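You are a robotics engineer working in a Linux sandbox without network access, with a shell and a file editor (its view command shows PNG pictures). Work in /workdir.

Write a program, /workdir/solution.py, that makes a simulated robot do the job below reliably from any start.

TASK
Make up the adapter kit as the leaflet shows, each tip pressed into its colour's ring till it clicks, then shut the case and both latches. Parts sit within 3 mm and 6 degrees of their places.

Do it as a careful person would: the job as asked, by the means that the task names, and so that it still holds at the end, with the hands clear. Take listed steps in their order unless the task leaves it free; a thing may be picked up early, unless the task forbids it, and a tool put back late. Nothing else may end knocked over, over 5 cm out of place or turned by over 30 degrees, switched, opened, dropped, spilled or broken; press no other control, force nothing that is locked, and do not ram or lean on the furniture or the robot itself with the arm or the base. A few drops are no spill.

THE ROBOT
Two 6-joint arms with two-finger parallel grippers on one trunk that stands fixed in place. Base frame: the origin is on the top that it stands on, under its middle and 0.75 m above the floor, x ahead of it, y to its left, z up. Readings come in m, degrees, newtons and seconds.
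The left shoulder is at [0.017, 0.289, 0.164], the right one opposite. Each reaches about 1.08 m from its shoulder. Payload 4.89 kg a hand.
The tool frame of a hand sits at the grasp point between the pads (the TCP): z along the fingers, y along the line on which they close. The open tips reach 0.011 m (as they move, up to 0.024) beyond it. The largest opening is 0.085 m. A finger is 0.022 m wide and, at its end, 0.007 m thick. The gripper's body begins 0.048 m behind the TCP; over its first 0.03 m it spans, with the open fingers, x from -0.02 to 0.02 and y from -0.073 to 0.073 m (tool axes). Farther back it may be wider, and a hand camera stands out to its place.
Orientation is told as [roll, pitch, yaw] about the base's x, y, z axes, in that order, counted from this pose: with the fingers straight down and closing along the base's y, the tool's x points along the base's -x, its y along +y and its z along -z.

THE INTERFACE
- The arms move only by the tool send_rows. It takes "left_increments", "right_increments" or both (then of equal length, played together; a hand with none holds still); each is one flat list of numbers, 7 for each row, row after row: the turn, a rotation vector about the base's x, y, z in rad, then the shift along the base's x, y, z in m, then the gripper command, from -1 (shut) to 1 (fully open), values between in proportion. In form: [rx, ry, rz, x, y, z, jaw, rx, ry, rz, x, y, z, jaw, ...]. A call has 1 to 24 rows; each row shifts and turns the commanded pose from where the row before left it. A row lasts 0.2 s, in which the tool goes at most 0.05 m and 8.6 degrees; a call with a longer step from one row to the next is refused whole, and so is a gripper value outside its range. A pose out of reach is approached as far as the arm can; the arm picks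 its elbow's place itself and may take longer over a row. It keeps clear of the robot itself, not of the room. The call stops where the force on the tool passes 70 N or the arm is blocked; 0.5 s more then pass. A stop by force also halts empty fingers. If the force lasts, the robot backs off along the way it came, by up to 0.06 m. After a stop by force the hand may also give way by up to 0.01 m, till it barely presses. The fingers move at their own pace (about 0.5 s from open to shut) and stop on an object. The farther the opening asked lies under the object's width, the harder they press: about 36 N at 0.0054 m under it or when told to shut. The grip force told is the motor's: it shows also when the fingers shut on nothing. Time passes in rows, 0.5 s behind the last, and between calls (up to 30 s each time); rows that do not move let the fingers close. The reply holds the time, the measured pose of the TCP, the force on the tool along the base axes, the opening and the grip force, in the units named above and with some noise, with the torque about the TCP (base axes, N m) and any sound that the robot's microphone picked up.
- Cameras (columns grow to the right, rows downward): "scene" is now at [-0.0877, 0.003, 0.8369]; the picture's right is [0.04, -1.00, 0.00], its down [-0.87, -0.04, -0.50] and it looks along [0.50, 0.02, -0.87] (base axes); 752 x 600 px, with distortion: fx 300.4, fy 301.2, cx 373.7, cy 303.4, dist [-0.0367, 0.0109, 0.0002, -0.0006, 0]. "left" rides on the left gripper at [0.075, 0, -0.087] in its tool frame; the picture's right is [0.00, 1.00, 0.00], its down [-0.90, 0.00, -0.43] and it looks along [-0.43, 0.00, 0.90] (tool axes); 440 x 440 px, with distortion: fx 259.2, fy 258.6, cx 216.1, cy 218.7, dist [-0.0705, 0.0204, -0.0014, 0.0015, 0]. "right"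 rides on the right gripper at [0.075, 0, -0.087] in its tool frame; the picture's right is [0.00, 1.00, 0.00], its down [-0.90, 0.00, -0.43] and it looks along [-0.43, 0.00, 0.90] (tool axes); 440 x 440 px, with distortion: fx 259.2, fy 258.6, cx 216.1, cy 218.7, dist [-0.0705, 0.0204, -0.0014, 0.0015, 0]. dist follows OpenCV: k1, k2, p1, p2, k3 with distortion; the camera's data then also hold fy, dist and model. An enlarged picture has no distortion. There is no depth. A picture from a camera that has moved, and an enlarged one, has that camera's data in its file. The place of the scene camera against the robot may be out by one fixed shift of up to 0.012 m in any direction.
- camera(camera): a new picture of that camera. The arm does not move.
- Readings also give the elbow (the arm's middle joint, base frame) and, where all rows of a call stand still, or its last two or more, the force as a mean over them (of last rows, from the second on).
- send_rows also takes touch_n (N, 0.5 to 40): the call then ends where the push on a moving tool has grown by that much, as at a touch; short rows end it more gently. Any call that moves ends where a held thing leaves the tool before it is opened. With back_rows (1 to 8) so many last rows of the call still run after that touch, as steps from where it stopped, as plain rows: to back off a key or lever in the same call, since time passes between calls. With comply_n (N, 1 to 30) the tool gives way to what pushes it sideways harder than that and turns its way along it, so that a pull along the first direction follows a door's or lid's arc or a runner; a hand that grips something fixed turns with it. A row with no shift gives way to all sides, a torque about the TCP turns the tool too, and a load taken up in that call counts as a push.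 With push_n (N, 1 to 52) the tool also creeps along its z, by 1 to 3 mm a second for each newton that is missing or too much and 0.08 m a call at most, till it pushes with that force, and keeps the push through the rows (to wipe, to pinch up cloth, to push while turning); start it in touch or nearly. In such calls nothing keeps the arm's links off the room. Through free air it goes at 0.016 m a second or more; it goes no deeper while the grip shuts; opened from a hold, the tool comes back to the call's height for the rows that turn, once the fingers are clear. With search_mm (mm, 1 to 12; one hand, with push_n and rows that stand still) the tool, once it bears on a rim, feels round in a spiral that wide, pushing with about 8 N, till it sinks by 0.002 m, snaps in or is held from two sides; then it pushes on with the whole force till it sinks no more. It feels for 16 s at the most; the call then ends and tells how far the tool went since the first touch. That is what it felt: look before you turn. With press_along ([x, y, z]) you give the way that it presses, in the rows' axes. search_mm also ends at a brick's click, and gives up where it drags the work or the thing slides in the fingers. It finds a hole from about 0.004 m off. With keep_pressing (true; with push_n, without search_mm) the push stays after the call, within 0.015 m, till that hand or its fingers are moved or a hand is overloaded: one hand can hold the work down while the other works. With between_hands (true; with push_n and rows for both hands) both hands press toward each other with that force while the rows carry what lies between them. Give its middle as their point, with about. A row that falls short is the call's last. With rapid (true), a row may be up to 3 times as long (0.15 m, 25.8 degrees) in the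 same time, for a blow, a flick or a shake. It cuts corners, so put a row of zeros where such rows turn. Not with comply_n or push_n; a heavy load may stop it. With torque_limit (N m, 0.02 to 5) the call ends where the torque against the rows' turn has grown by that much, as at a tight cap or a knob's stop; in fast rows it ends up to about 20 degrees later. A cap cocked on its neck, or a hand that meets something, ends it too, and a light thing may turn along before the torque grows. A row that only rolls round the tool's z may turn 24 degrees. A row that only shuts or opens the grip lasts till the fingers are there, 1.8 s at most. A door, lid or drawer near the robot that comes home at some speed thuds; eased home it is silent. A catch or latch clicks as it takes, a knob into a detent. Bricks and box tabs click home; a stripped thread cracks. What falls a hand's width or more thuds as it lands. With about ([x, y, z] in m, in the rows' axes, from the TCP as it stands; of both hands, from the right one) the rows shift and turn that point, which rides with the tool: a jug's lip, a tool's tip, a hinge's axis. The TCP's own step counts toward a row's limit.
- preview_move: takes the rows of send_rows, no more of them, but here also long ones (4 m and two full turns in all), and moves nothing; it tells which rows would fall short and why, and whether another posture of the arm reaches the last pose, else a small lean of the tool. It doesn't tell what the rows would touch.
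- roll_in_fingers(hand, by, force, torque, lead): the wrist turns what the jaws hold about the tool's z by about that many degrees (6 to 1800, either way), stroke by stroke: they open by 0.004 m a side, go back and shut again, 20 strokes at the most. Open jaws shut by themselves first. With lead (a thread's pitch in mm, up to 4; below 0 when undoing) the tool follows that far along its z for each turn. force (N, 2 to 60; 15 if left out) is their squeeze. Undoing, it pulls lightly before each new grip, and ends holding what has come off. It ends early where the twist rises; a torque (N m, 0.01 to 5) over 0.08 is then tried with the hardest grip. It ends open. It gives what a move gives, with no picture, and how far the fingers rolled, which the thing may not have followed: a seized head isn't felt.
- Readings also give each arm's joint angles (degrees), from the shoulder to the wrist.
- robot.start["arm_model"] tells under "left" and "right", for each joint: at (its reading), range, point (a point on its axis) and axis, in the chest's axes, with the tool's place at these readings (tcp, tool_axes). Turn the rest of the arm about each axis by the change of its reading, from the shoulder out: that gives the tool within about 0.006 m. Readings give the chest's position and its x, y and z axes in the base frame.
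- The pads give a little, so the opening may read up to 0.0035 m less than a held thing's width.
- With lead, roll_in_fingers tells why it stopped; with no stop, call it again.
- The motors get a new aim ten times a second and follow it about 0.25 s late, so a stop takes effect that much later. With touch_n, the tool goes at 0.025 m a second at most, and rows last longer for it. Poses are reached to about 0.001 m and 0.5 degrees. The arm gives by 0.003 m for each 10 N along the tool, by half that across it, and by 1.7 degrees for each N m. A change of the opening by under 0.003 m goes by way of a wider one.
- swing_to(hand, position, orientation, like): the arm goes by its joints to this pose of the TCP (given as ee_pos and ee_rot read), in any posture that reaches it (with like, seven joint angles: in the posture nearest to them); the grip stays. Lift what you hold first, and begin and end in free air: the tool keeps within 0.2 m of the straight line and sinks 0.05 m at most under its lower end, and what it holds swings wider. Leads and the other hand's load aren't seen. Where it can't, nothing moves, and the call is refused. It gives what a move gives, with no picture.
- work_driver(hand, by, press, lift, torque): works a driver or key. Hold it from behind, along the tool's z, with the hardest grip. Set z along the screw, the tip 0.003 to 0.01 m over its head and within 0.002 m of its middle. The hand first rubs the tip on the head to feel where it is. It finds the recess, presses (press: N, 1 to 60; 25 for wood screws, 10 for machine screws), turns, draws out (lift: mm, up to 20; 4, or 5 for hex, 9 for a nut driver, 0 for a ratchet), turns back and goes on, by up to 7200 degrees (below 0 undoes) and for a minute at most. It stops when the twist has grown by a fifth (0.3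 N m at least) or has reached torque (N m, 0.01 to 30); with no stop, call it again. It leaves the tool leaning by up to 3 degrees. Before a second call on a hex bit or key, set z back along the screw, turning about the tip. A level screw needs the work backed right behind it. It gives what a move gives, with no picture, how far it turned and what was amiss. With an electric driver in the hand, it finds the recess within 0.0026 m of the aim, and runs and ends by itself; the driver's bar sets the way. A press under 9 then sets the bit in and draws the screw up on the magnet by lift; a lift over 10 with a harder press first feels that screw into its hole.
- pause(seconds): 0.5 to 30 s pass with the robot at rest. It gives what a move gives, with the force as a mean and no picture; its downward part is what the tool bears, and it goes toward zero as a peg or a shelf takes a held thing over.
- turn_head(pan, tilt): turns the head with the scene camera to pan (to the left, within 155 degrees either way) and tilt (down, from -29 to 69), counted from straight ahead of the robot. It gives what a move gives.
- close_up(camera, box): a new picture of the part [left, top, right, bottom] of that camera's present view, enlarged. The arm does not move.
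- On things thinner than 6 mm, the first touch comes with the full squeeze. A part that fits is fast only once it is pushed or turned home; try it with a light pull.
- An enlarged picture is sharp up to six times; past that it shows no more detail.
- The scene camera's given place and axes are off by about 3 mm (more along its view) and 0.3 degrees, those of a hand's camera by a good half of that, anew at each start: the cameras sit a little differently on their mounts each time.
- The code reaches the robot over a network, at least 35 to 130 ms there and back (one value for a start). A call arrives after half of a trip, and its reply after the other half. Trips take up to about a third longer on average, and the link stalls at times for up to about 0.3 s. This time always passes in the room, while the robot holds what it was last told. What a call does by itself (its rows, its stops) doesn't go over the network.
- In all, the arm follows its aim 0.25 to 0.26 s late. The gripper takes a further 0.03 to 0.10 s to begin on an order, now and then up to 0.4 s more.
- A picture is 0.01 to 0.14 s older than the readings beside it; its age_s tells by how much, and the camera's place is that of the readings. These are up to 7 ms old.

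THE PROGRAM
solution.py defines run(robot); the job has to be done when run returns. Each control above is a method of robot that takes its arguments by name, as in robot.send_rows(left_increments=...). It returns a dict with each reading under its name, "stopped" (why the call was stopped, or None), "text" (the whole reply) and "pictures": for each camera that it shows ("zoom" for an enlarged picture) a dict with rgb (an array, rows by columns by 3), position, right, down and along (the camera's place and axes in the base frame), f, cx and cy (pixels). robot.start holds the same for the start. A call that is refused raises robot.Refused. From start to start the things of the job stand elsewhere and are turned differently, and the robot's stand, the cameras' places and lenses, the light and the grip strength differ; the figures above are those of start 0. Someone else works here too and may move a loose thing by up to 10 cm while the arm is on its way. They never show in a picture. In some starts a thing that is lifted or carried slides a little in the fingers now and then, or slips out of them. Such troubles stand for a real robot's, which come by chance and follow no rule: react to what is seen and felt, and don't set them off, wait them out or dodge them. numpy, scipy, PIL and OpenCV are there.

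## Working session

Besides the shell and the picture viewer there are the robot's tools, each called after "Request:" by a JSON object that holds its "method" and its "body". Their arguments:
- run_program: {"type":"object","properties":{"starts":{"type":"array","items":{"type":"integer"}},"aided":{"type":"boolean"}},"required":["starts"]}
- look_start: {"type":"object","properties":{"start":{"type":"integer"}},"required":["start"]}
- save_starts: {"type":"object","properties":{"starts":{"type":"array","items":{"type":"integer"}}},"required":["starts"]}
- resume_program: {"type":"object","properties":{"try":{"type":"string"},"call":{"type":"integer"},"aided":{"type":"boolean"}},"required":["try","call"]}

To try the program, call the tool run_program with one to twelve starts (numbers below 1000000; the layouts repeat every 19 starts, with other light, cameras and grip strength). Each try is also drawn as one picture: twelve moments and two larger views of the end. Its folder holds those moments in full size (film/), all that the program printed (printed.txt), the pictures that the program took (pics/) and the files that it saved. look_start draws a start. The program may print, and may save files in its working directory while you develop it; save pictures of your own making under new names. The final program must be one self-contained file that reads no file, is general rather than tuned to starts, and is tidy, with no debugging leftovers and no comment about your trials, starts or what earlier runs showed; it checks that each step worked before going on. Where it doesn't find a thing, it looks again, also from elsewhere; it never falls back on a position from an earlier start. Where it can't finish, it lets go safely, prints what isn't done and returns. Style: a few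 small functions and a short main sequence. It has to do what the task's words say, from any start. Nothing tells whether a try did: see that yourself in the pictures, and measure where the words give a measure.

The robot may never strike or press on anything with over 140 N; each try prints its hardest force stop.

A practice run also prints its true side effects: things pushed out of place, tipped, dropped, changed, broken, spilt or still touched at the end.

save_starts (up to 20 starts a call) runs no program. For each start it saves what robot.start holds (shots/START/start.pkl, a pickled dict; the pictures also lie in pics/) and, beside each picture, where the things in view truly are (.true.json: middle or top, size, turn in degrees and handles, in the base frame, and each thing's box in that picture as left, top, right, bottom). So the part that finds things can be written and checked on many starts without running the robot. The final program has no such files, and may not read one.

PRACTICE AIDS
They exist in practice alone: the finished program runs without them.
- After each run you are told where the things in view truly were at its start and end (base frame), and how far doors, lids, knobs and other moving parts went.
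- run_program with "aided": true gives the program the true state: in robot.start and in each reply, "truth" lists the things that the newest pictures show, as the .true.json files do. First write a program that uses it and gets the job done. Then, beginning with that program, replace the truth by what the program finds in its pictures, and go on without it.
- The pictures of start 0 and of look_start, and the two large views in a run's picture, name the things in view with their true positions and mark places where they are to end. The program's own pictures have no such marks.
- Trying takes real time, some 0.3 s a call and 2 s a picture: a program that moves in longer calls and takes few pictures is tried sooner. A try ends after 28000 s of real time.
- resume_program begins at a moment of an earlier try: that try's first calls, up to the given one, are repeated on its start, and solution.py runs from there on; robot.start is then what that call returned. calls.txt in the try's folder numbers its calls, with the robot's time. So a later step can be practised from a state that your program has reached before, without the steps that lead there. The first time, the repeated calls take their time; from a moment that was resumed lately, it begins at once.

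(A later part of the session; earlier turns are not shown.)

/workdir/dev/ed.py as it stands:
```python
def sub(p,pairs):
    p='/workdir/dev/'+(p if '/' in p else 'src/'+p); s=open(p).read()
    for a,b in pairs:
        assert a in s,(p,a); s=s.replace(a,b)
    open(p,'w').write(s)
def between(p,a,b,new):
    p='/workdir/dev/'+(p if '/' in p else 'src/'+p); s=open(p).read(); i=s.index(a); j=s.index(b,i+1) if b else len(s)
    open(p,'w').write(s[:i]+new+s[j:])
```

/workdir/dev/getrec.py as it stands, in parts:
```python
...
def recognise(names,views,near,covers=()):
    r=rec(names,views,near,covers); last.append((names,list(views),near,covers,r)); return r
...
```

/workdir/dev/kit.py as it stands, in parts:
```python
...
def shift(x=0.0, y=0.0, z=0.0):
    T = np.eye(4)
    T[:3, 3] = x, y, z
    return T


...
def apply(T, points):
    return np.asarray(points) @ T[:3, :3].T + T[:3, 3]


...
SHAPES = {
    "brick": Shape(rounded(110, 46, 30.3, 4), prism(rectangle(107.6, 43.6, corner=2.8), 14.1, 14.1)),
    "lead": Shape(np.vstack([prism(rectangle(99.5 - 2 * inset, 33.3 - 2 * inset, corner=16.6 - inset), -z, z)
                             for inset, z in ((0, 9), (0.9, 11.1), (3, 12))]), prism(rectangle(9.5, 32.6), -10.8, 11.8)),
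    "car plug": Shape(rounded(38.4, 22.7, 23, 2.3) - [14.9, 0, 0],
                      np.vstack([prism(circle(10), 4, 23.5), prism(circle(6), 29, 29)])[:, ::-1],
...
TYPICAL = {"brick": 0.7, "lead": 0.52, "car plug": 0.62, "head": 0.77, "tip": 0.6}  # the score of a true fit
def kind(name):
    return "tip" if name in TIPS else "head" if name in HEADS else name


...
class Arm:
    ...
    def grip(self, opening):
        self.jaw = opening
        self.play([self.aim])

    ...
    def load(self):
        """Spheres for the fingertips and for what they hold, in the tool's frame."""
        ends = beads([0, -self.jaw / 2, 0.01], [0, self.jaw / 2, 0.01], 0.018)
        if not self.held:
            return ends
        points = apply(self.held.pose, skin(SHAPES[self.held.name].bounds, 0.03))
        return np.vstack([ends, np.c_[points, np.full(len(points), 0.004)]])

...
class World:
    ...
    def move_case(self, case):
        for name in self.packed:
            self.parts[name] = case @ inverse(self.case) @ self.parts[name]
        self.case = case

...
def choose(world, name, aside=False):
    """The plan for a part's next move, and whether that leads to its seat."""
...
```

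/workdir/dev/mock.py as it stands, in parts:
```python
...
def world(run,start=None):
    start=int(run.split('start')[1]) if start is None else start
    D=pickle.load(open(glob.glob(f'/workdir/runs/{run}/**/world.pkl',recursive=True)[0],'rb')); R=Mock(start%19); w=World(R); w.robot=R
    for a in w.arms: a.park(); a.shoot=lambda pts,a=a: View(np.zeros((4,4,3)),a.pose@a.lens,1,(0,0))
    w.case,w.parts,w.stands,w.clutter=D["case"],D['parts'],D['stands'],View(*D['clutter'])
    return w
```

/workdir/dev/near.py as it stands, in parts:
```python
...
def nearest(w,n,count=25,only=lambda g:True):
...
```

View /workdir/out/o.png

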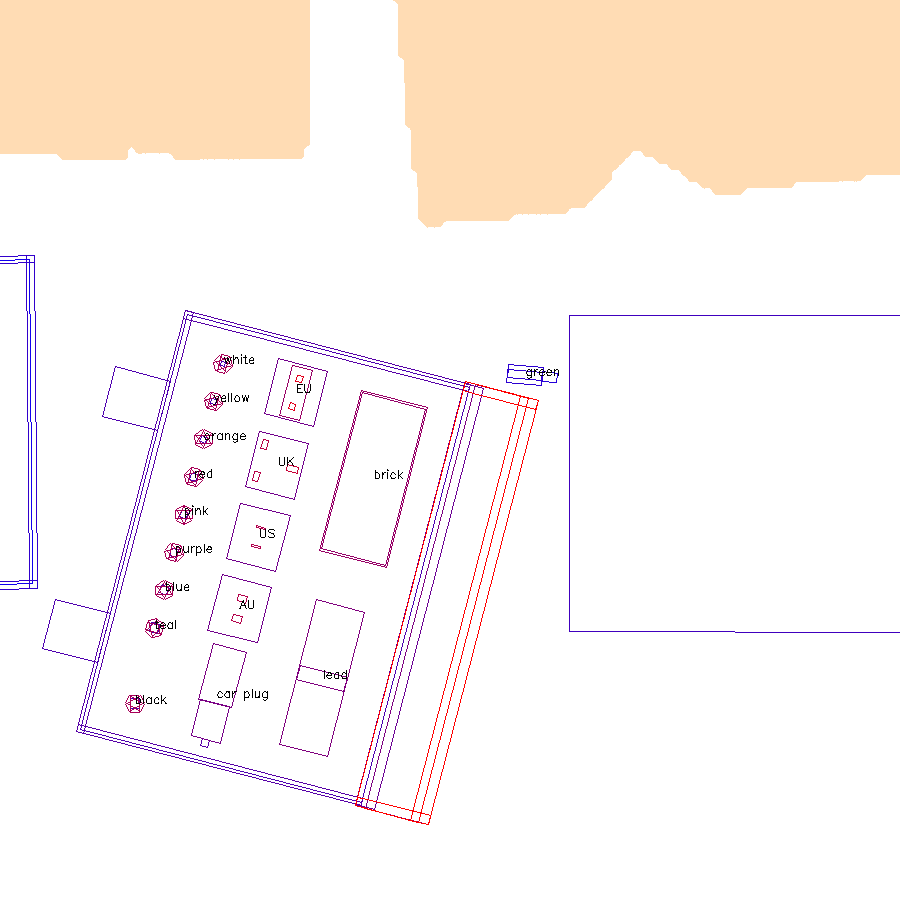

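View /workdir/runs/033_start9/film.png

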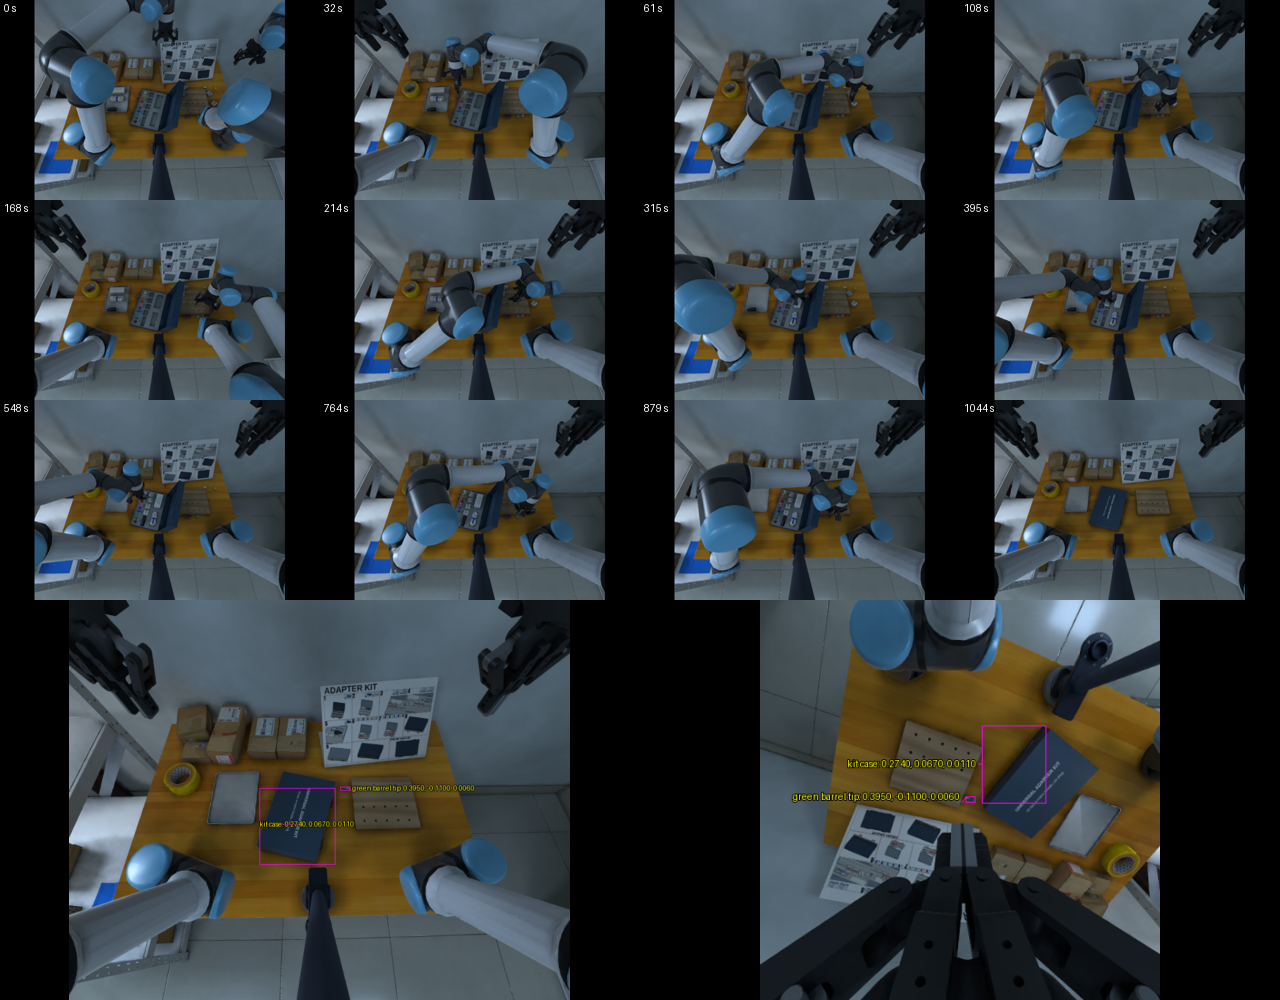

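```bash
cd /workdir/dev; export OMP_NUM_THREADS=1
cat > t1.py <<'E'
from near import *
import time
w=world('off/9b',9); case=w.case
def pl(p): return p.arm and f'{p.cost:.1f} {p.arm.side} {p.grip.cost:.1f}+{p.pick.cost:.1f}+{p.put.cost:.1f} askew {p.grip.askew} z {np.round((p.pick.part@p.grip.tool)[:3,2],2)}'
for lid,dx in ((70,0),(60,0),(52,0),(88,0.03),(70,0.03),(88,0.04),(108,0.04)):
    w.lid=lid; w.move_case(case@shift(dx)); t=time.time()
    p,s=choose(w,'green'); print(lid,dx,pl(p),s,round(time.time()-t),flush=True)
w.lid=88; w.move_case(case@shift(0.03)); nearest(w,'green',12)
E
timeout 500 python3 t1.py
```

```text
70 0 None False 5
60 0 None False 10
52 0 None False 10
88 0.03 None False 12
70 0.03 None False 7
88 0.04 17.7 right 2.5+2.4+1.9 askew False z [ 0.02  0.26 -0.97] False 4
108 0.04 12.1 left 4.8+3.5+3.7 askew False z [-0.06 -0.7  -0.71] True 0
1150
(np.float64(3.4), 15, [11, 20, 24]) 15.6 0.024 [-0.15  0.21 -0.97] 27 [('left', 'clutter', -2), ('right', 'boxes', 17)]
(np.float64(3.4), 15, [11, 18, 24]) 15.7 0.021 [-0.15  0.21 -0.97] 27 [('left', 'clutter', 1), ('right', 'boxes', 16)]
(np.float64(3.4), 15, [11, 17, 24]) 18.1 0.019 [-0.33  0.47 -0.82] 11 [('right', 'clutter', -20)]
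(np.float64(3.4), 15, [11, 17, 24]) 18.8 0.019 [-0.33  0.47 -0.82] 12 [('right', 'clutter', -20)]
(np.float64(3.4), 15, [11, 17, 24]) 16.2 0.019 [-0.15  0.21 -0.97] 27 [('left', 'clutter', 4), ('right', 'boxes', 14)]
(np.float64(3.4), 15, [11, 17, 24]) 19.2 0.019 [-0.5  -0.5  -0.71] -10 [('left', 'clutter', -36), ('right', 'clutter', -86)]
(np.float64(3.4), 15, [11, 17, 24]) 19.3 0.019 [-0.5  -0.5  -0.71] -13 [('left', 'clutter', -33), ('right', 'clutter', -84)]
(np.float64(3.4), 15, [11, 16, 24]) 19.0 0.018 [-0.33  0.47 -0.82] 12 [('right', 'clutter', -20)]
(np.float64(3.4), 15, [11, 16, 24]) 18.4 0.018 [-0.33  0.47 -0.82] 12 [('right', 'clutter', -20)]
(np.float64(3.4), 15, [11, 16, 24]) 17.8 0.016 [-0.15  0.21 -0.97] 27 [('left', 'boxes', 5), ('right', 'boxes', 12)]
(np.float64(3.4), 15, [11, 16, 24]) 12.7 0.018 [-0.09  0.24 -0.97] 32 [('left', 'boxes', 2), ('right', 'boxes', 11)]
(np.float64(3.4), 15, [11, 16, 24]) 19.5 0.017 [-0.5  -0.5  -0.71] -11 [('left', 'clutter', -41), ('right', 'clutter', -89)]
```

```bash
cd /workdir/dev; cat getrec.py evalrecs.py showrec.py tapepics.py mcdrop.py; ls ../recs | wc -l; ls ../runs/off
```

```text
"getrec.py RUN: dump the arguments of each inspect (last recognise call) of a recorded aided run into /workdir/recs"
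import sys,pickle,replay,numpy as np,cv2
run=sys.argv[1]; g=replay.load(run); rec,insp=g['recognise'],g['World'].inspect; last=[]
def recognise(names,views,near,covers=()):
    r=rec(names,views,near,covers); last.append((names,list(views),near,covers,r)); return r
def inspect(s,name,near):
    last.clear(); r=insp(s,name,near); R=g['R']
    if last:
        names,views,_,covers,_=last[-1]
        D=dict(name=name,names=names,near=near,covers=covers,found=r and tuple(r[:3]),results=[(tuple(l[4][0][:3]),l[4][1]) for l in last],truth={k:dict(v) for k,v in R.truth.items()},call=len(R.calls),case=s.case,parts=dict(s.parts),stands=s.stands,
          views=[dict(rgb=cv2.imencode('.png',np.uint8(v.rgb))[1],pose=v.pose,f=v.f,centre=v.centre,covers=v.covers,white=v.white) for v in views])
        pickle.dump(D,open(f'/workdir/recs/{run}_{len(R.calls):04d}.pkl','wb'))
    return r
g['recognise']=recognise; g['World'].inspect=inspect
replay.go(g,run,quiet=True)
"evalrecs.py [old] [pattern]: recognise on dumped inspections whose true part is near"
import sys,glob,pickle,time,numpy as np,cv2
if 'old' in sys.argv: sys.path.insert(0,'/tmp'); from kit_old import *
else: from kit import *
from multiprocessing import Pool
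cv2.setNumThreads(1)
def load(f):
    D=pickle.load(open(f,'rb')); D['views']=[View(cv2.imdecode(v['rgb'],1),v['pose'],v['f'],v['centre'],v['covers'],v['white']) for v in D['views']]; return D
def one(f):
    D=load(f); T={n:t for n,t in D['truth'].items() if n in D['names'] and t['call']>=D['call']-8 and np.linalg.norm(t['centre']-D['near'][:3,3])<0.05}
    t0=time.process_time(); near=D['near']; out=[]
    for c in range(2,len(D['views'])+1):
        r,lead=recognise(D['names'],D['views'][:c],near,D['covers']); ty=TYPICAL[kind(D['name'])]
        pts=SHAPES[r.name].points; cen=apply(r.pose,(pts.min(0)+pts.max(0))/2); t=T.get(r.name)
        err=np.linalg.norm(cen-t['centre'])*1000 if t else 99; dt=abs(angle_between(r.pose[:3,2],[0,0,1])-t['tilt']) if t else 99
        ok=r.score>(1.04-0.08*c)*ty and lead>0.1-0.02*c
        out.append(f'{r.score/ty:.2f}/{lead:.2f}/{err:.0f}')
        if ok: break
        if r.score>0.45*ty: near=r.pose
    return dict(f=f.split('/')[-1][4:-4],name=D['name'],there=bool(T),ok=ok,right=err<3 and dt<8,out=out,t=time.process_time()-t0,tilt=[t['tilt'] for t in T.values()])
if __name__=='__main__':
    pat=[a for a in sys.argv[1:] if a!='old'] or ['']
    R=Pool(2).map(one,sorted(f for p in pat for f in glob.glob(f'/workdir/recs/*{p}*')),1)
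    for r in R:
        if (r['there']!=r['ok'] or r['ok'] and not r['right']) and not (r['ok'] and not r['there'] and r['name'] in ('black','green')) or len(R)<8: print(r['f'],r['name'],'there' if r['there'] else 'absent','OK' if r['ok'] else 'no',r['out'],r['tilt'])
    print(len(R),'there',sum(r['there'] for r in R),'good',sum(r['ok'] and r['right'] for r in R),'wrong',sum(r['ok'] and not r['right'] for r in R),'first',sum(r['ok'] and len(r['out'])==1 for r in R),'cpu',round(sum(r['t'] for r in R)))
from evalrecs import *
from common import draw,tile,save,u8
import os
ims=[]
for a in sys.argv[1:]:
    D=load(glob.glob(f'/workdir/recs/*{a}*')[0]); r,lead=recognise(D['names'],D['views'][:3],D['near'],D['covers'])
    d=distances(apply(r.pose,SHAPES[r.name].points),D['covers']+[BOTTOM])*1000
    print(a,r.name,round(r.score,2),round(lead,2),np.round(r.pose[:3,3]*1000),np.round(r.pose[:3,2],2),'dist',d.min().round(1))
    for v in D['views'][:3]:
        k=300/v.rgb.shape[0]; ims.append(draw(cv2.resize(u8(v.rgb,1.2),None,fx=k,fy=k,interpolation=cv2.INTER_AREA),SHAPES[r.name],r.pose,v,k=k))
if os.path.exists('/workdir/out/o.png'): os.remove('/workdir/out/o.png')
save('o.png',tile(ims,3))
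"tapepics.py RUN cols scale calls..: pictures of these calls -> out/o.png"
import sys,pickle,os,cv2,numpy as np
from common import tile,save
s,calls=pickle.load(open(f'/workdir/runs/{sys.argv[1]}/tape.pkl','rb')); k=float(sys.argv[3]); ims=[]
for i in map(int,sys.argv[4:]):
    for p in calls[i-1][2]['pictures'].values():
        im=cv2.imdecode(p['rgb'],1); im=np.uint8(np.clip(im*1.25,0,255)); f=440*k/im.shape[0]
        im=cv2.resize(im,None,fx=f,fy=f,interpolation=cv2.INTER_AREA); cv2.putText(im,str(i),(3,16),0,0.6,(255,0,0),2); ims.append(im)
if os.path.exists('/workdir/out/o.png'): os.remove('/workdir/out/o.png')
save('o.png',tile(ims,int(sys.argv[2])))
"Monte Carlo: a tip dropped in the case"
import sys,time
from mock import *
from multiprocessing import Pool
cv2.setNumThreads(1)
def scene(seed):
    rng=np.random.default_rng(seed); s=[0,1,2,4,6,8,3,10][seed%8]; w=world(f'off/{s}',s); n=ORDER[7+rng.integers(10)]
    for m in ORDER[:ORDER.index(n)]: w.parts[m]=w.case@seat(m)
    boxes=w.boxes(without=n); pts=kit.surface(n)
    while 1:
        c=w.case@shift(RINGS[n]*MM+rng.normal()*0.025,rng.uniform(-0.03,0.04),0.0253)@turn('z',rng.uniform(0,360))@turn('y',90)
        for _ in range(60):
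            P=apply(c,pts); P=P[P[:,2]>0.0205]; d=distances(P,boxes)
            if d.min()>-0.0001: break
            T=[changed(c,np.r_[rng.normal(size=2)*0.0007,0,0,0,rng.normal()*0.05]) for _ in range(8)]
            c=max(T,key=lambda t:np.minimum(distances(apply(t,pts[::3])[apply(t,pts[::3])[:,2]>0.0205],boxes),0).sum())
        else: continue
        l=inverse(w.case)@c
        if abs(l[0,3])<0.135 and l[1,3]>-0.028: break
    w.parts[n]=c; return w,n,l
def one(seed):
    w,n,l=scene(seed); t=time.time(); p,s=choose(w,n)
    print(seed,n,np.round(l[:2,3]*1000),round(np.degrees(np.arctan2(l[1,2],l[0,2]))),p.arm and (round(p.grip.cost,1),round(p.pick.cost,1),p.grip.width,p.grip.askew,s),round(time.time()-t),flush=True); return bool(p.arm)
if __name__=='__main__':
    r=Pool(2).map(one,range(int(sys.argv[1]),int(sys.argv[2])),1); print(np.mean(r))
175
0
1
10
11
12
13
14
15
16
17
18
2
3
4
5
6
7
8
9
9b
AU7
brick16
car13
purple15
red10
```

```bash
cd /workdir/dev; cat src/32_fit.py src/34_find.py
```

```text
# ---------------------------------------------------------------- fitting shapes to pictures

def outline(shape, pose, view, pitch, covers=()):
    """Points on the visible outlines of a shape, their normals in the picture, and their pieces' numbers."""
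    points, normals, owners = [], [], []
    for number, piece in enumerate(shape.pieces):
        pixels = view.project(apply(pose, piece))
        order = cv2.convexHull(np.float32(pixels), returnPoints=False)[:, 0]
        order = np.r_[order, order[0]]
        sides = np.diff(pixels[order], axis=0)
        lengths = np.linalg.norm(sides, axis=1) + 1e-9
        ends = np.cumsum(lengths)
        along = np.arange(0.5, ends[-1] * view.pixel_size(pose[:3, 3]) / pitch) * pitch / view.pixel_size(pose[:3, 3])
        side = np.minimum(np.searchsorted(ends, along), len(ends) - 1)
        back = ((ends[side] - along) / lengths[side])[:, None]
        points.append(piece[order[side]] * back + piece[order[side + 1]] * (1 - back))
        normals.append((sides / lengths[:, None])[side, ::-1] * [1, -1])
        owners.append(np.full(len(side), number))
    points, normals, owners = np.vstack(points), np.vstack(normals), np.concatenate(owners)
    placed = apply(pose, points)
    seen = view.inside(view.project(placed)) & ~hidden(view.eye, placed, view.covers + list(covers))
    seen &= ~shape.hides(apply(inverse(pose), view.eye), points)
    return points[seen], normals[seen], owners[seen]


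def nearest_edges(view, pixels, normals, reach):
    """For each pixel, how far along its normal the likeliest edge lies, and how clear that edge is."""
    step = max(reach / 10, 0.7)
    offsets = np.arange(-13, 14) * step
    image = view.smoothed(step)
    colours = view.sample(pixels[:, None] + normals[:, None] * offsets[:, None], image)
    across = view.sample(pixels[:, None] + normals[:, None] * offsets[:, None]
                         + (normals[:, ::-1] * [1, -1] * 2 * step)[:, None], image) - colours
    slope = np.linalg.norm(colours[:, 2:] - colours[:, :-2], axis=2)
    slope = np.maximum(slope - 0.7 * np.linalg.norm(across, axis=2)[:, 1:-1], 0)
    before, here, after = slope[:, :-2], slope[:, 1:-1], slope[:, 2:]
    liking = np.sqrt(here) * (here >= before) * (here > after) * np.exp(-(offsets[2:-2] / reach) ** 2)
    rows, best = np.arange(len(pixels)), liking.argmax(1)
    before, here, after = before[rows, best], here[rows, best], after[rows, best]
    finer = np.clip((after - before) / (2 * (2 * here - before - after) + 1e-9), -0.5, 0.5)
    return offsets[2:-2][best] + finer * step, here ** 2 / (here ** 2 + 0.06 ** 2) * (liking[rows, best] > 0)


def fit(shape, views, poses, spread, reaches, covers=()):
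    """Bring the shape's outlines onto the edges in the views.

    poses(v) gives its pose in each view for the unknowns v, which are expected within their spread.
    Returns v, and for each view the share of the outline that lies on an edge.
    """
    v, spread = np.zeros(len(spread)), np.array(spread)
    pitch = max(np.linalg.norm(np.ptp(shape.points, axis=0)) / 70, 0.8 * MM)
    for reach in reaches:
        marks = []
        for view, pose in zip(views, poses(v)):
            points, normals, _ = outline(shape, pose, view, pitch, covers)
            size = view.pixel_size(pose[:3, 3])
            pixels, span = view.project(apply(pose, points)), max(reach * MM / size, 2.0)
            offsets, clear = nearest_edges(view, pixels, normals, span) if len(points) else (np.zeros(0),) * 2
            marks.append((points, normals, pixels + normals * offsets[:, None], clear, span / 3))

        def misses(u):
            return [((view.project(apply(pose, points)) - edges) * normals).sum(1) / tolerance
                    for view, pose, (points, normals, edges, _, tolerance) in zip(views, poses(u), marks)]

        start = np.concatenate(misses(v))
        slopes = np.transpose([(np.concatenate(misses(v + 0.01 * d)) - start) * 100 for d in np.diag(spread)])
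        clear, move = np.concatenate([mark[3] for mark in marks]), np.zeros(len(v))
        for width in (9, 3, 1, 1):
            weights = 0.1 * clear / (1 + (start + slopes @ move) ** 2 / width) ** 2
            move = -np.linalg.solve((slopes.T * weights) @ slopes + np.eye(len(v)),
                                    (slopes.T * weights) @ start + v / spread)
        v = v + move * spread
    return v, [(mark[3] * np.exp(-miss ** 2 / 2)).sum() / (len(miss) + 5) for mark, miss in zip(marks, misses(v))]


FLAT = (0.02, 0.02, 1e-6, 1e-6, 1e-6, 0.2)  # it lies flat at a known height
FREE = (0.02, 0.02, 0.02, 0.4, 0.4, 0.4)


def refine(shape, pose, views, spread=FREE, reaches=(3, 2, 1.3, 0.8, 0.6), covers=()):
    """The pose near the given one that suits the views best, and how well it suits each."""
    v, shares = fit(shape, views, lambda u: [changed(pose, u)] * len(views), spread, reaches, covers)
    return changed(pose, v), shares


# ---------------------------------------------------------------- recognising things

def unlikeness(view, paints):
    """How far each pixel's hue is from the nearest of these paints."""
    if view.apart is None:
        blur = max(0.4 * MM / view.pixel_size(view.at_height(view.middle, 0)), 0.8)
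        rgb = cv2.GaussianBlur(view.rgb, (0, 0), blur) / np.float32(view.white) + 0.01
        hue, view.bright = rgb / rgb.sum(2, keepdims=True), rgb.max(2)
        view.apart = {name: np.uint8(np.linalg.norm(hue - np.float32(colour) / sum(colour), axis=2).clip(0, 0.5) * 500)
                      for name, colour in PAINT.items()}
    return np.min([view.apart[name] for name in paints], axis=0) / np.float32(500)


def likeness(view, paint):
    """How much each pixel looks like this paint, from 0 to 1. "grey" is any grey, "white" is more so if bright."""
    if paint not in view.likes:
        own = {"black": ["white"], "grey": ["white"], "wood": ["wood", "shade"]}.get(paint, [paint])
        near, other = unlikeness(view, own), unlikeness(view, set(PAINT) - {"black", *own})
        like = ramp(other / (near + other + 1e-6), 0.35, 0.7)
        if paint == "black":
            like = ramp(near, 0.2, 0.1) * ramp(view.bright, 0.7, 0.45)
        if paint == "white":
            like *= 0.55 * ramp(view.bright, 0.3, 0.6) + 0.45 * ramp(view.bright, 1.0, 1.5)
        view.likes = {paint: like}
    return view.likes[paint]


def ramp(values, zero, one):
    return np.clip((values - zero) / (one - zero), 0, 1)


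def silhouette(view, solids, grow=0.0):
    """Where these convex point sets show in the view."""
    mask = np.zeros(view.rgb.shape[:2], np.uint8)
    for points in solids:
        if view.pixel_size(points).min() * view.f < 0.01:  # it reaches behind the camera
            continue
        hull = cv2.convexHull(np.int32(view.project(points).clip(-9999, 9999).round()))
        cv2.fillConvexPoly(mask, hull, 1)
        if grow:
            cv2.polylines(mask, [hull], True, 1, int(2 * grow / view.pixel_size(points[0])) + 1)
    return mask > 0


def match(view, image, drawing, z, pitch, yaws, border=0):
    """The score and pose of the best place in the image for a drawing of something flat at height z."""
    corners = np.array([view.at_height(2 * view.middle * c, z) for c in ((0, 0), (1, 0), (1, 1), (0, 1))])
    centre = view.at_height(view.middle, z)
    corners = centre + (corners - centre).clip(-0.6, 0.6)
    image = cv2.GaussianBlur(np.float32(image), (0, 0), pitch / view.pixel_size(centre) / 2)
    square, found = np.float32([[0, 0], [20, 0], [20, 20], [0, 20]]), []
    for yaw in yaws:
        turned, half = apply(turn("z", -yaw), corners), (np.array(drawing.shape[1::-1]) - 1) / 2
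        frame = turn("z", yaw) @ shift(*turned.min(0) - np.r_[half * pitch / 2, 0])
        size = np.maximum(np.ptp(turned, axis=0)[:2] / pitch + half, 2 * half + 1).astype(int)
        near = apply(inverse(frame), centre)[:2] / pitch + square
        warp = cv2.getPerspectiveTransform(np.float32(view.project(apply(frame, np.c_[near * pitch, [0] * 4]))), np.float32(near))
        top = cv2.warpPerspective(image, warp, tuple(size), borderValue=border)
        _, score, _, at = cv2.minMaxLoc(cv2.matchTemplate(top, drawing, cv2.TM_CCORR))
        found.append((score, frame @ shift(*(at + half) * pitch)))
    return max(found, key=lambda f: f[0])


def patch(length, width, pitch, moat=3, band=6):
    """A drawing that scores 1 on a rectangle of this size (mm) with nothing like it around."""
    reach = [int((side / 2 + moat + band) * MM / pitch) for side in (width, length)]
    y, x = np.mgrid[-reach[0]:reach[0] + 1, -reach[1]:reach[1] + 1] * pitch / MM
    out = np.maximum(abs(x) - length / 2, abs(y) - width / 2)
    return np.float32((out <= 0) / (out <= 0).sum() - 2 * (out > moat) / (out > moat).sum())


def find_case(view, yaws=range(0, 360, 4)):
    """The case's pose, with its origin on the table under the middle of the rings, and how well it fits."""
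    y, x = np.mgrid[-5:6, -45:46] * 3.0
    drawing = np.zeros((11, 91, 3), np.float32)
    for colour, middle in RINGS.items():
        disc, rim = np.hypot(x - middle, y) < 9.5, abs(np.hypot(x - middle, y) - 13) < 2
        drawing += (disc / disc.sum() - rim / rim.sum())[..., None] * np.log(np.add(PAINT[colour], 0.3) / 1.3)
    _, pose = match(view, np.log(view.rgb + 25), drawing, FOAM * MM, 3 * MM, yaws, (4.5,) * 3)
    pose, (share,) = refine(RING_ROW, shift(z=-FOAM * MM) @ pose, [view], FLAT, (6, 4, 2.5, 1.5, 1))
    return pose, share


def find_shut_case(view, near):
    """The same for the case with its lid down."""
    starts = [shift(x, y) @ near for x, y in itertools.product((-0.012, 0, 0.012), repeat=2)]
    fits = [refine(SHUT_CASE, start, [view], FLAT, (8, 5, 3, 2, 1.3)) for start in starts]
    pose, (share,) = max(fits, key=lambda f: f[1])
    return pose, share


def find_mounting(views, near):
    """The case's pose, the error in a hand camera's mounting, and the views that agree with the case's pose in each."""
    finds = [(view, *find_case(view, heading(near) + np.arange(-4, 5, 2))) for view in views]
    views, cases, _ = zip(*[find for find in finds if find[2] > 0.2] or finds)
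    spread, marks = np.array(FLAT + (0.003,) * 6), RING_ROW.points[::48]

    def poses(v):
        return [view.pose @ inverse(view.pose @ twist(v[6:])) @ changed(cases[0], v[:6]) for view in views]

    def misses(u):
        return np.r_[u, np.ravel([view.project(apply(pose, marks)) - view.project(apply(case, marks))
                                  for view, pose, case in zip(views, poses(u * spread), cases)])]

    start = least_squares(misses, np.zeros(12), loss="soft_l1").x * spread
    v, shares = fit(RING_ROW, views, lambda u: poses(start + u), spread, (3, 2, 1.3, 1, 0.8))
    good = [(view, pose) for view, pose, share in zip(views, poses(start + v), shares) if share > 0.45]
    return changed(cases[0], (start + v)[:6]), twist((start + v)[6:]), good


def foam_colour(view, case):
    between = [[x + 13, y, FOAM] for x in list(RINGS.values())[:-1] for y in (-8, 8)]
    return np.median(view.at(apply(case, np.array(between) * MM)), axis=0)


def rims(view, mask, scale):
    """A smaller view that tells, for 16 outward ways, how well each pixel would do as the rim of the masked thing."""
    angles, finer = np.radians(np.arange(16) * 22.5), min(2 * scale, 1)
    image = cv2.resize(view.smoothed(1 / finer), None, fx=finer, fy=finer, interpolation=cv2.INTER_AREA)
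    mask = cv2.resize(np.float32(mask), None, fx=scale, fy=scale, interpolation=cv2.INTER_AREA)
    (down, right), layers = np.gradient(image, axis=(0, 1)), []
    for c, s in zip(np.cos(angles), np.sin(angles)):
        slope = np.linalg.norm(c * right + s * down, axis=2) - 2 * np.linalg.norm(s * right - c * down, axis=2)
        edge = cv2.dilate(np.float32(1 - 1 / (1 + (slope.clip(0) / 0.025) ** 2)), np.ones((3, 3)))
        edge = cv2.GaussianBlur(cv2.resize(edge, mask.shape[::-1], interpolation=cv2.INTER_AREA), (0, 0), 0.6)
        inner, outer = (ndimage.shift(mask, (way * s, way * c), order=1, mode="nearest") for way in (2, -2))
        layers.append(np.pad(edge + 0.7 * inner - 0.5 * outer, 99))
    return View(layers, view.pose, view.f * scale, (view.centre + 0.5) * scale + 98.5)


def votes(shape, view, rim, near, turns, places):
    """For each turn, how well the shape's outline suits the view at each of the places around this point."""
    offsets = np.rint(rim.project(places) - rim.project(near)).astype(int).clip(-45, 45)
    low, size = offsets.min(0), np.ptp(offsets, axis=0) + 1
    windows, cells = sliding_window_view(rim.rgb, size[::-1], (1, 2)), (offsets - low) @ [1, size[0]]
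    for rotation in turns:
        points, normals, _ = outline(shape, shift(*near) @ rotation, view, 2.5 * rim.pixel_size(near))
        x, y = (np.rint(rim.project(near + apply(rotation, points))).astype(int) + low).T
        ways = np.rint(np.arctan2(normals[:, 1], normals[:, 0]) * 8 / np.pi).astype(int) % 16
        yield (windows[ways, y, x].sum(0) / (len(points) + 5)).ravel()[cells]


def guesses(shape, views, masks, spots, turns, covers):
    """Poses around these spots, in these turns, at which the shape's outline suits the views; the best ones first."""
    pitch, scores, poses = np.linalg.norm(np.ptp(shape.points, axis=0)) / 40, [], []
    small = [rims(view, mask, view.pixel_size(spots[0]) / pitch) for view, mask in zip(views, masks)]
    grid = np.mgrid[-0.024:0.024:pitch, -0.024:0.024:pitch, 0.004:0.056:pitch].reshape(3, -1).T
    for near in spots:
        places = grid[np.hypot(*grid.T[:2]) < 0.024] + near * [1, 1, 0]
        close = [b for b in covers if distances(near[None], [b])[0] < 0.04]
        places = places[distances(places, close + [BOTTOM]) > -3 * MM]
        for rotation, *each in zip(turns, *[votes(shape, *pair, near, turns, places) for pair in zip(views, small)]):
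            total = sum(each)
            scores.append(total.max())
            poses.append(shift(*places[total.argmax()]) @ rotation)
    order = np.argsort(scores)[::-1][:200]
    scores, poses = np.array(scores)[order], np.array(poses)[order]
    crowd = np.tril(np.linalg.norm(poses[:, None, :3, 3] - poses[:, :3, 3], axis=2) < 6 * pitch).sum(1)
    return list(poses[np.argsort(-scores * 0.99 ** crowd)])


def rests(name):
    """The turns in which a part may be met, as far as its outline tells them apart."""
    if name not in (*TIPS, *HEADS):
        return [turn("z", yaw) for yaw in range(0, 360 if name == "car plug" else 180, 5)]
    leans = [turn("z", way) @ turn("y", tilt) for tilt in range(0, 91, 15)
             for way in np.linspace(0, 360, int(24 * np.sin(np.radians(tilt))) + 1, endpoint=False)]
    return [lean @ turn("z", spin) for lean in leans for spin in range(0, 90, 13 if name in HEADS else 90)]


def paint_of(name):
    return name if name in TIPS else "black" if name == "car plug" else "white"


def filled(shape, pose, view, image):
    """The mean of the image over the shape's body."""
    inside = silhouette(view, [apply(pose, shape.pieces[0])])
    return image[inside].sum() / (inside.sum() + 1)


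def rate(name, pose, views, covers):
    """How well the views bear out that this part is at this pose, from 0 to 1."""
    shape, hits = SHAPES[name], np.zeros((2, 2))
    for view in views:
        points, normals, owners = outline(shape, pose, view, 0.5 * MM, covers)
        if len(points):
            size = view.pixel_size(pose[:3, 3])
            offsets, clear = nearest_edges(view, view.project(apply(pose, points)), normals, max(0.7 * MM / size, 2))
            found = clear * np.exp(-(offsets * size / (0.45 * MM)) ** 2)
            hits += [[found[part].sum(), part.sum()] for part in (owners == 0, owners > 0)]
    edges = hits[:, 0] / (hits[:, 1] + 30)
    colour = np.mean([filled(shape, pose, view, likeness(view, paint_of(name))) for view in views])
    return edges[:len(shape.pieces)].mean() * min(colour / 0.35, 1)


def credible(name, pose, boxes):
    """How far one can believe in a part at this pose, from 0 to 1: it rests on something and passes through nothing."""
    points, boxes = apply(pose, SHAPES[name].points), list(boxes) + [BOTTOM]
    gaps = separations(np.vstack([points, (points + pose[:3, 3]) / 2]), boxes).min(1) / MM
    solid = [half[:2].min() < 0.05 for _, half in boxes]  # the wide ones have pockets and holes
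    sunk = ramp(distances(pose[None, :3, 3], boxes)[0] / MM, -2, 1) if name in TIPS else 1
    return (ramp(gaps.min(), 8, 4) * ramp(gaps[-1], -4, -1.5) * ramp(gaps[solid].min(initial=0), -8, -4)) * sunk


def flats(shape, pose, within, boxes):
    """Poses near the given one in which the shape lies flat on the table, or on or in one of the boxes."""
    floors = [(frame[2, 3] + half[2], (abs(apply(inverse(frame), pose[:3, 3])) - half)[:2].max())
              for frame, half in boxes if half[:2].min() > 0.05 and frame[2, 2] > 0.99]
    tops = [top for top, outside in floors if outside < 0.008] + [0] * all(outside > -0.008 for _, outside in floors)
    levels = np.array(tops + [top - 11 * MM for top in tops if top > 0.017])
    axis = np.abs(pose[2, :3]).argmax()
    up = np.sign(pose[2, axis]) * pose[:3, axis]
    if np.ptp(shape.points[:, 0]) < 15 * MM and axis != 2:  # a tip lies on any side
        up = np.array([0, 0, 1]) - pose[2, 2] * pose[:3, 2]
    axle, angle = np.cross(up, [0, 0, 1]) + 1e-12, angle_between(up, [0, 0, 1])
    pose = changed(pose, np.r_[0, 0, 0, axle / np.linalg.norm(axle) * np.radians(angle)])
    rises = levels - apply(pose, shape.points)[:, 2].min()
    return [shift(z=rise) @ pose for rise in rises if abs(rise) < within * MM and angle < 3 * within]


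Fit = collections.namedtuple("Fit", "score name pose spread")


def best(fits, count):
    return sorted(fits, key=lambda f: -f.score)[:count]


def recognise(names, views, near, covers=(), wide=False):
    """The best fit to two or more views of one of these like parts near this pose, and its lead over other readings."""
    name = names[0]
    shape, masks = HEAD_BODY if name in HEADS else SHAPES[name], [likeness(view, paint_of(name)) for view in views]

    def attempt(name, start, spread, reaches=(3, 2, 1.3, 0.8)):
        pose, shares = refine(SHAPES.get(name, shape), start, views, spread, reaches, covers)
        score = rate(name, pose, views, covers) * credible(name, pose, covers) if name else np.mean(shares)
        return Fit(score * (1.1 if spread is FLAT else 1), name, pose, spread)

    def variants(starts):
        if name not in HEADS:
            ends = [np.eye(4)] + [turn("y", 180)] * (name in TIPS)
            return [attempt(name, pose @ T, spread, (4, 3, 2, 1.3, 0.8)) for pose, spread in starts for T in ends]
        bodies = best([attempt(None, *start, (4, 3, 2, 1.3, 0.8)) for start in starts], 3)
        turns = [turn("x", flip) @ turn("z", spin) for flip in (0, 180) for spin in (0, 90, 180, 270)]
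        return [attempt(head, body.pose @ T, body.spread) for body in bodies for T in turns for head in names
                if (head in ("UK", "AU") or T[:2, 0].sum() > 0)
                and apply(body.pose @ T, SHAPES[head].points)[:, 2].min() > -6 * MM]

    spots = near[:3, 3] + np.vstack([np.zeros(3), np.c_[circle(0.04, count=6), np.zeros(6)]])[:7 if wide else 1]
    guessed = [near] + guesses(shape, views, masks, spots, rests(name), covers)
    level = [near] + [pose for pose in guessed[1:] if abs(pose[2, :3]).max() > 0.99]
    fits, chance = [], np.random.default_rng(len(views))
    jolts = np.repeat([np.ptp(shape.points, axis=0).max() / 30, 0.07], 3)
    for k in range(3):
        fits += variants([(pose, FREE) for pose in guessed[7 * k:7 * k + 7]]
                         + [(flat, FLAT) for pose in level[3 * k:3 * k + 3] for flat in flats(shape, pose, 7, covers)])
        for _ in range(3):
            fits += [attempt(f.name, changed(f.pose, chance.normal(size=6) * np.minimum(f.spread, jolts)), f.spread)
                     for f in best(fits, 3)]
        if not 0.2 < best(fits + [Fit(0, name, near, FREE)], 1)[0].score / TYPICAL[kind(name)] < 0.88:
            break
    for f in best(fits, 1):
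        lying = [attempt(f.name, flat, FLAT, (2, 1.3, 0.8, 0.6)) for flat in flats(SHAPES[f.name], f.pose, 2.5, covers)]
        fits += [g._replace(score=max(g.score, f.score + 0.001)) for g in best(lying, 1) if g.score > 0.75 * f.score]
    top, *others = best(fits + [Fit(0, name, near, FREE)] * 2, len(fits) + 2)
    rivals = [f.score for f in others if f.name != top.name or misfit(top.name, f.pose, top.pose)[1] > 45]
    return top, top.score - max(rivals, default=0)
```

```bash
cd /workdir/dev; export OMP_NUM_THREADS=1
python3 - <<'E'
from ed import sub
sub('./getrec.py',[("def recognise(names,views,near,covers=()):\n    r=rec(names,views,near,covers)","def recognise(names,views,near,covers=(),wide=False):\n    r=rec(names,views,near,covers,wide)"),
("def inspect(s,name,near):\n    last.clear(); r=insp(s,name,near)","def inspect(s,name,near,wide=False):\n    last.clear(); r=insp(s,name,near,wide=wide)"),
("if last:","if last and len(R.calls)>int(sys.argv[2]):"),("D=dict(name=name,","D=dict(wide=wide,name=name,"),("last.append((names,list(views),near,covers,r))","last.append((names,list(views),near,covers,r))"),
("'wb'))\n    return r","'wb'))\n    last.clear(); return r"),("replay.go(g,run,quiet=True)","replay.go(g,run,quiet=True,until=int(sys.argv[3]))")])
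E
(python3 getrec.py 033_start1 110 290 > /tmp/g1.txt 2>&1 &) ; (python3 getrec.py 033_start11 110 600 > /tmp/g2.txt 2>&1 &)
sed -n '/^ 2[2-4][0-9] /p' ../runs/033_start1/log.txt | cut -c1-220; python3 tapepics.py 033_start1 4 0.7 230 232 234 236 238 240 242
```

```text
 221  455 carry (left,UK,[21.763, -15.582, 140.95, 125.368, 90.0, -65.598]) TROUBLE the UK has slipped out of the fingers
 221  455 seat_part (_,left,UK,_) TROUBLE the UK has slipped out of the fingers
 228  459 look_over (_) -> None 3s
 232  471 recognise .. -> ((0.542,UK,[351.7 65.3 42.5 y-20 t0],..),0.169) 15s
 236  490 recognise .. -> ((0.572,UK,[352.0 65.1 43.1 y-20 t0],..),0.181) 12s
 238  507 recognise .. -> ((0.497,UK,[351.9 65.5 41.9 y-20 t1],..),0.152) 17s
 240  526 recognise .. -> ((0.522,UK,[351.0 65.7 41.8 y-20 t1],..),0.175) 23s
 242  554 recognise .. -> ((0.525,UK,[351.7 65.2 41.6 y-20 t1],..),0.175) 29s
 242  554 inspect (_,UK,[351.7 65.3 42.5 y-20 t0]) -> None 82s
 242  554 inspect (_,UK,[336.9 105.9 25.0 y0 t0]) -> None 97s
 246  589 recognise .. -> ((0.183,EU,[379.6 415.2 21.1 y89 t59],..),0.004) 6s
 248  601 recognise .. -> ((0.161,EU,[381.0 417.0 18.4 y89 t59],..),0.024) 6s
 248  601 inspect (_,UK,[364.5 397.8 19.0 y0 t0]) -> None 13s
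```

View /workdir/out/o.png

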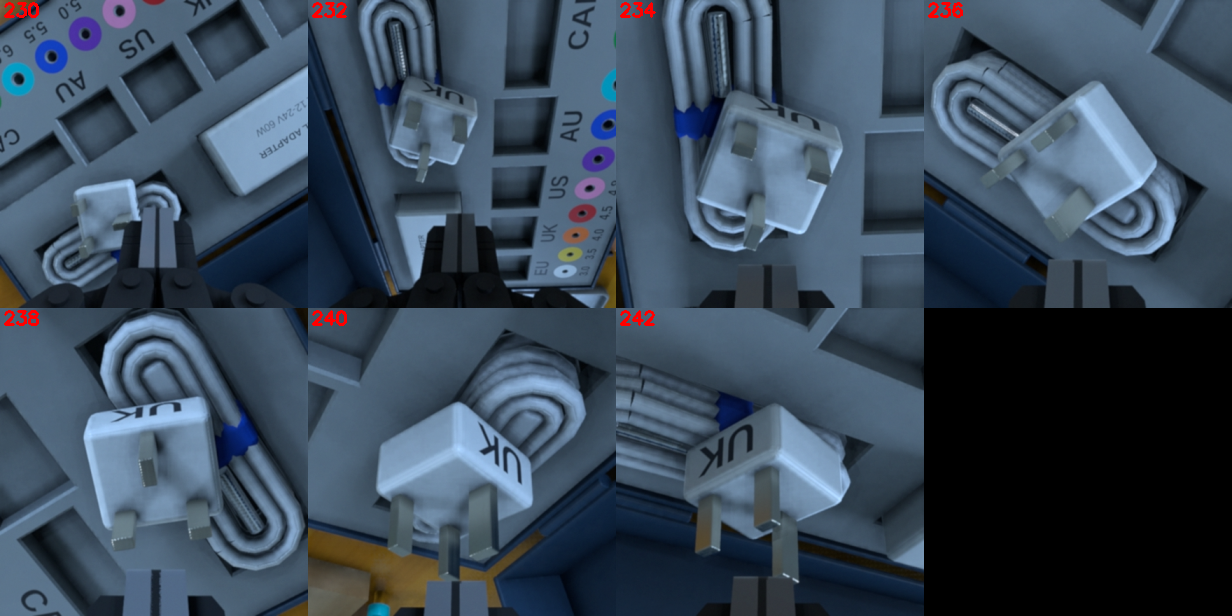

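```bash
cd /workdir/dev; export OMP_NUM_THREADS=1; sleep 420; cat /tmp/g1.txt /tmp/g2.txt; ls ../recs | wc -l; pgrep -f getrec
cat > t1.py <<'E'
import glob,pickle,numpy as np
from kit import *
for f in sorted(glob.glob('/workdir/recs/*.pkl')):
    D=pickle.load(open(f,'rb')); ty=TYPICAL[kind(D['name'])]
    (s,n,p),lead=D['results'][-1]
    pts=SHAPES[n].points; cen=apply(p,(pts.min(0)+pts.max(0))/2); t=D['truth'].get(n)
    err=np.linalg.norm(cen-t['centre'])*1000 if t else 99
    if 0.4<s/ty<0.8 and '033' in f: print(f[-18:-4],n,'wide' if D.get('wide') else '',[f'{r[0][0]/ty:.2f}/{r[1]:.2f}' for r in D['results']],round(err),bool(D['found']))
E
python3 t1.py
```

```text
the lead has slipped out of the fingers
the brick has slipped out of the fingers
the UK has slipped out of the fingers
real 269 cpu 267 calls 290 troubles 0
stop: end of tape
the lead has slipped out of the fingers
the brick has slipped out of the fingers
the UK has shifted in the fingers
the EU has slipped out of the fingers
the AU has slipped out of the fingers
the AU has moved
the car plug has slipped out of the fingers
the pink has slipped out of the fingers
the red has slipped out of the fingers
the orange has moved
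the yellow has slipped out of the fingers
the red has moved
real 422 cpu 419 calls 600 troubles 0
stop: end of tape
206
3_start11_0177 brick  ['0.79/0.36', '0.68/0.29', '0.59/0.26', '0.49/0.14'] 149 False
3_start11_0284 EU  ['0.80/0.21', '0.78/0.19', '0.78/0.19'] 2 True
3_start11_0347 AU  ['0.74/0.12', '0.67/0.08', '0.74/0.15'] 1 True
3_start11_0360 AU  ['0.71/0.08', '0.70/0.07', '0.69/0.09', '0.65/0.10'] 2 False
3_start11_0381 AU  ['0.72/0.07', '0.69/0.09', '0.70/0.10', '0.64/0.08'] 0 False
33_start1_0119 lead wide ['0.15/0.08', '0.51/0.24'] 166 False
33_start1_0175 brick  ['0.68/0.15', '0.52/0.25', '0.45/0.13', '0.41/0.08'] 160 False
33_start1_0242 UK  ['0.74/0.18', '0.65/0.15', '0.68/0.18', '0.68/0.17'] 1 False
```

```bash
cd /workdir/runs; python3 - <<'E'
import glob,re
# all inspections that ended with None although a fit scored over 0.5*typical (runs 031-033)
TY={'brick':.7,'lead':.52,'car plug':.62}
for f in sorted(glob.glob('03[23]_*/log.txt')):
    recs=[]
    for l in open(f):
        m=re.search(r'recognise .*-> \(\(([\d.]+),([a-zA-Z ]+),(\[.*?\]),\.\.\),([\d.-]+)\)',l)
        if m: recs.append(m.groups())
        elif ' inspect ' in l:
            if recs and '-> None' in l:
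                n=recs[-1][1]; ty=TY.get(n,.77 if n in 'EU UK US AU' else .6)
                if max(float(r[0]) for r in recs)/ty>.5: print(f[:11],l.split()[0],n,recs[-1][2],' '.join(f'{float(r[0])/ty:.2f}/{float(r[3]):.2f}' for r in recs))
            recs=[]
E
```

```text
032_start33 51 UK [404.7 -219.6 17.7 y177 t28] 0.65/0.13 0.45/0.07
033_start0/ 481 white [301.7 232.6 41.2 y-97 t140] 0.63/0.06 0.57/0.01 0.59/0.03 0.50/0.01 0.49/0.06
033_start1/ 119 lead [391.5 34.4 20.3 y92 t0] 0.15/0.08 0.51/0.24
033_start1/ 175 brick [363.6 201.7 26.8 y93 t10] 0.61/0.04 0.68/0.15 0.52/0.25 0.45/0.13 0.41/0.08
033_start1/ 242 UK [351.7 65.2 41.6 y-20 t1] 0.70/0.17 0.74/0.18 0.65/0.15 0.68/0.17 0.68/0.17
033_start1/ 273 AU [367.5 21.0 47.1 y93 t118] 0.54/0.01 0.35/0.01
033_start1/ 407 UK [293.9 182.8 9.5 y-88 t3] 0.54/0.01 0.54/0.01 0.46/0.13 0.47/0.01
033_start1/ 586 AU [293.8 182.7 9.5 y-87 t2] 0.55/0.01 0.55/0.00 0.45/0.02 0.47/0.04
033_start1/ 603 EU [289.4 229.5 27.7 y1 t121] 0.51/0.03 0.58/0.15 0.00/0.00
033_start1/ 766 UK [290.3 182.9 17.2 y-87 t100] 0.54/0.01 0.52/0.01 0.45/0.02 0.41/0.01
033_start1/ 785 UK [295.6 232.7 22.8 y-144 t73] 0.52/0.03 0.55/0.14 0.38/0.00 0.36/0.01
033_start1/ 948 UK [294.5 183.5 10.5 y92 t2] 0.54/0.00 0.55/0.00 0.46/0.11 0.50/0.01
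033_start11 177 brick [393.9 142.9 24.4 y84 t9] 0.77/0.25 0.79/0.36 0.68/0.29 0.59/0.26 0.49/0.14
033_start11 360 AU [332.4 -110.1 16.6 y-100 t18] 0.71/0.08 0.71/0.07 0.69/0.09 0.65/0.10
033_start11 381 AU [332.6 -111.0 17.0 y-100 t15] 0.75/0.07 0.72/0.07 0.69/0.09 0.70/0.10 0.64/0.08
```

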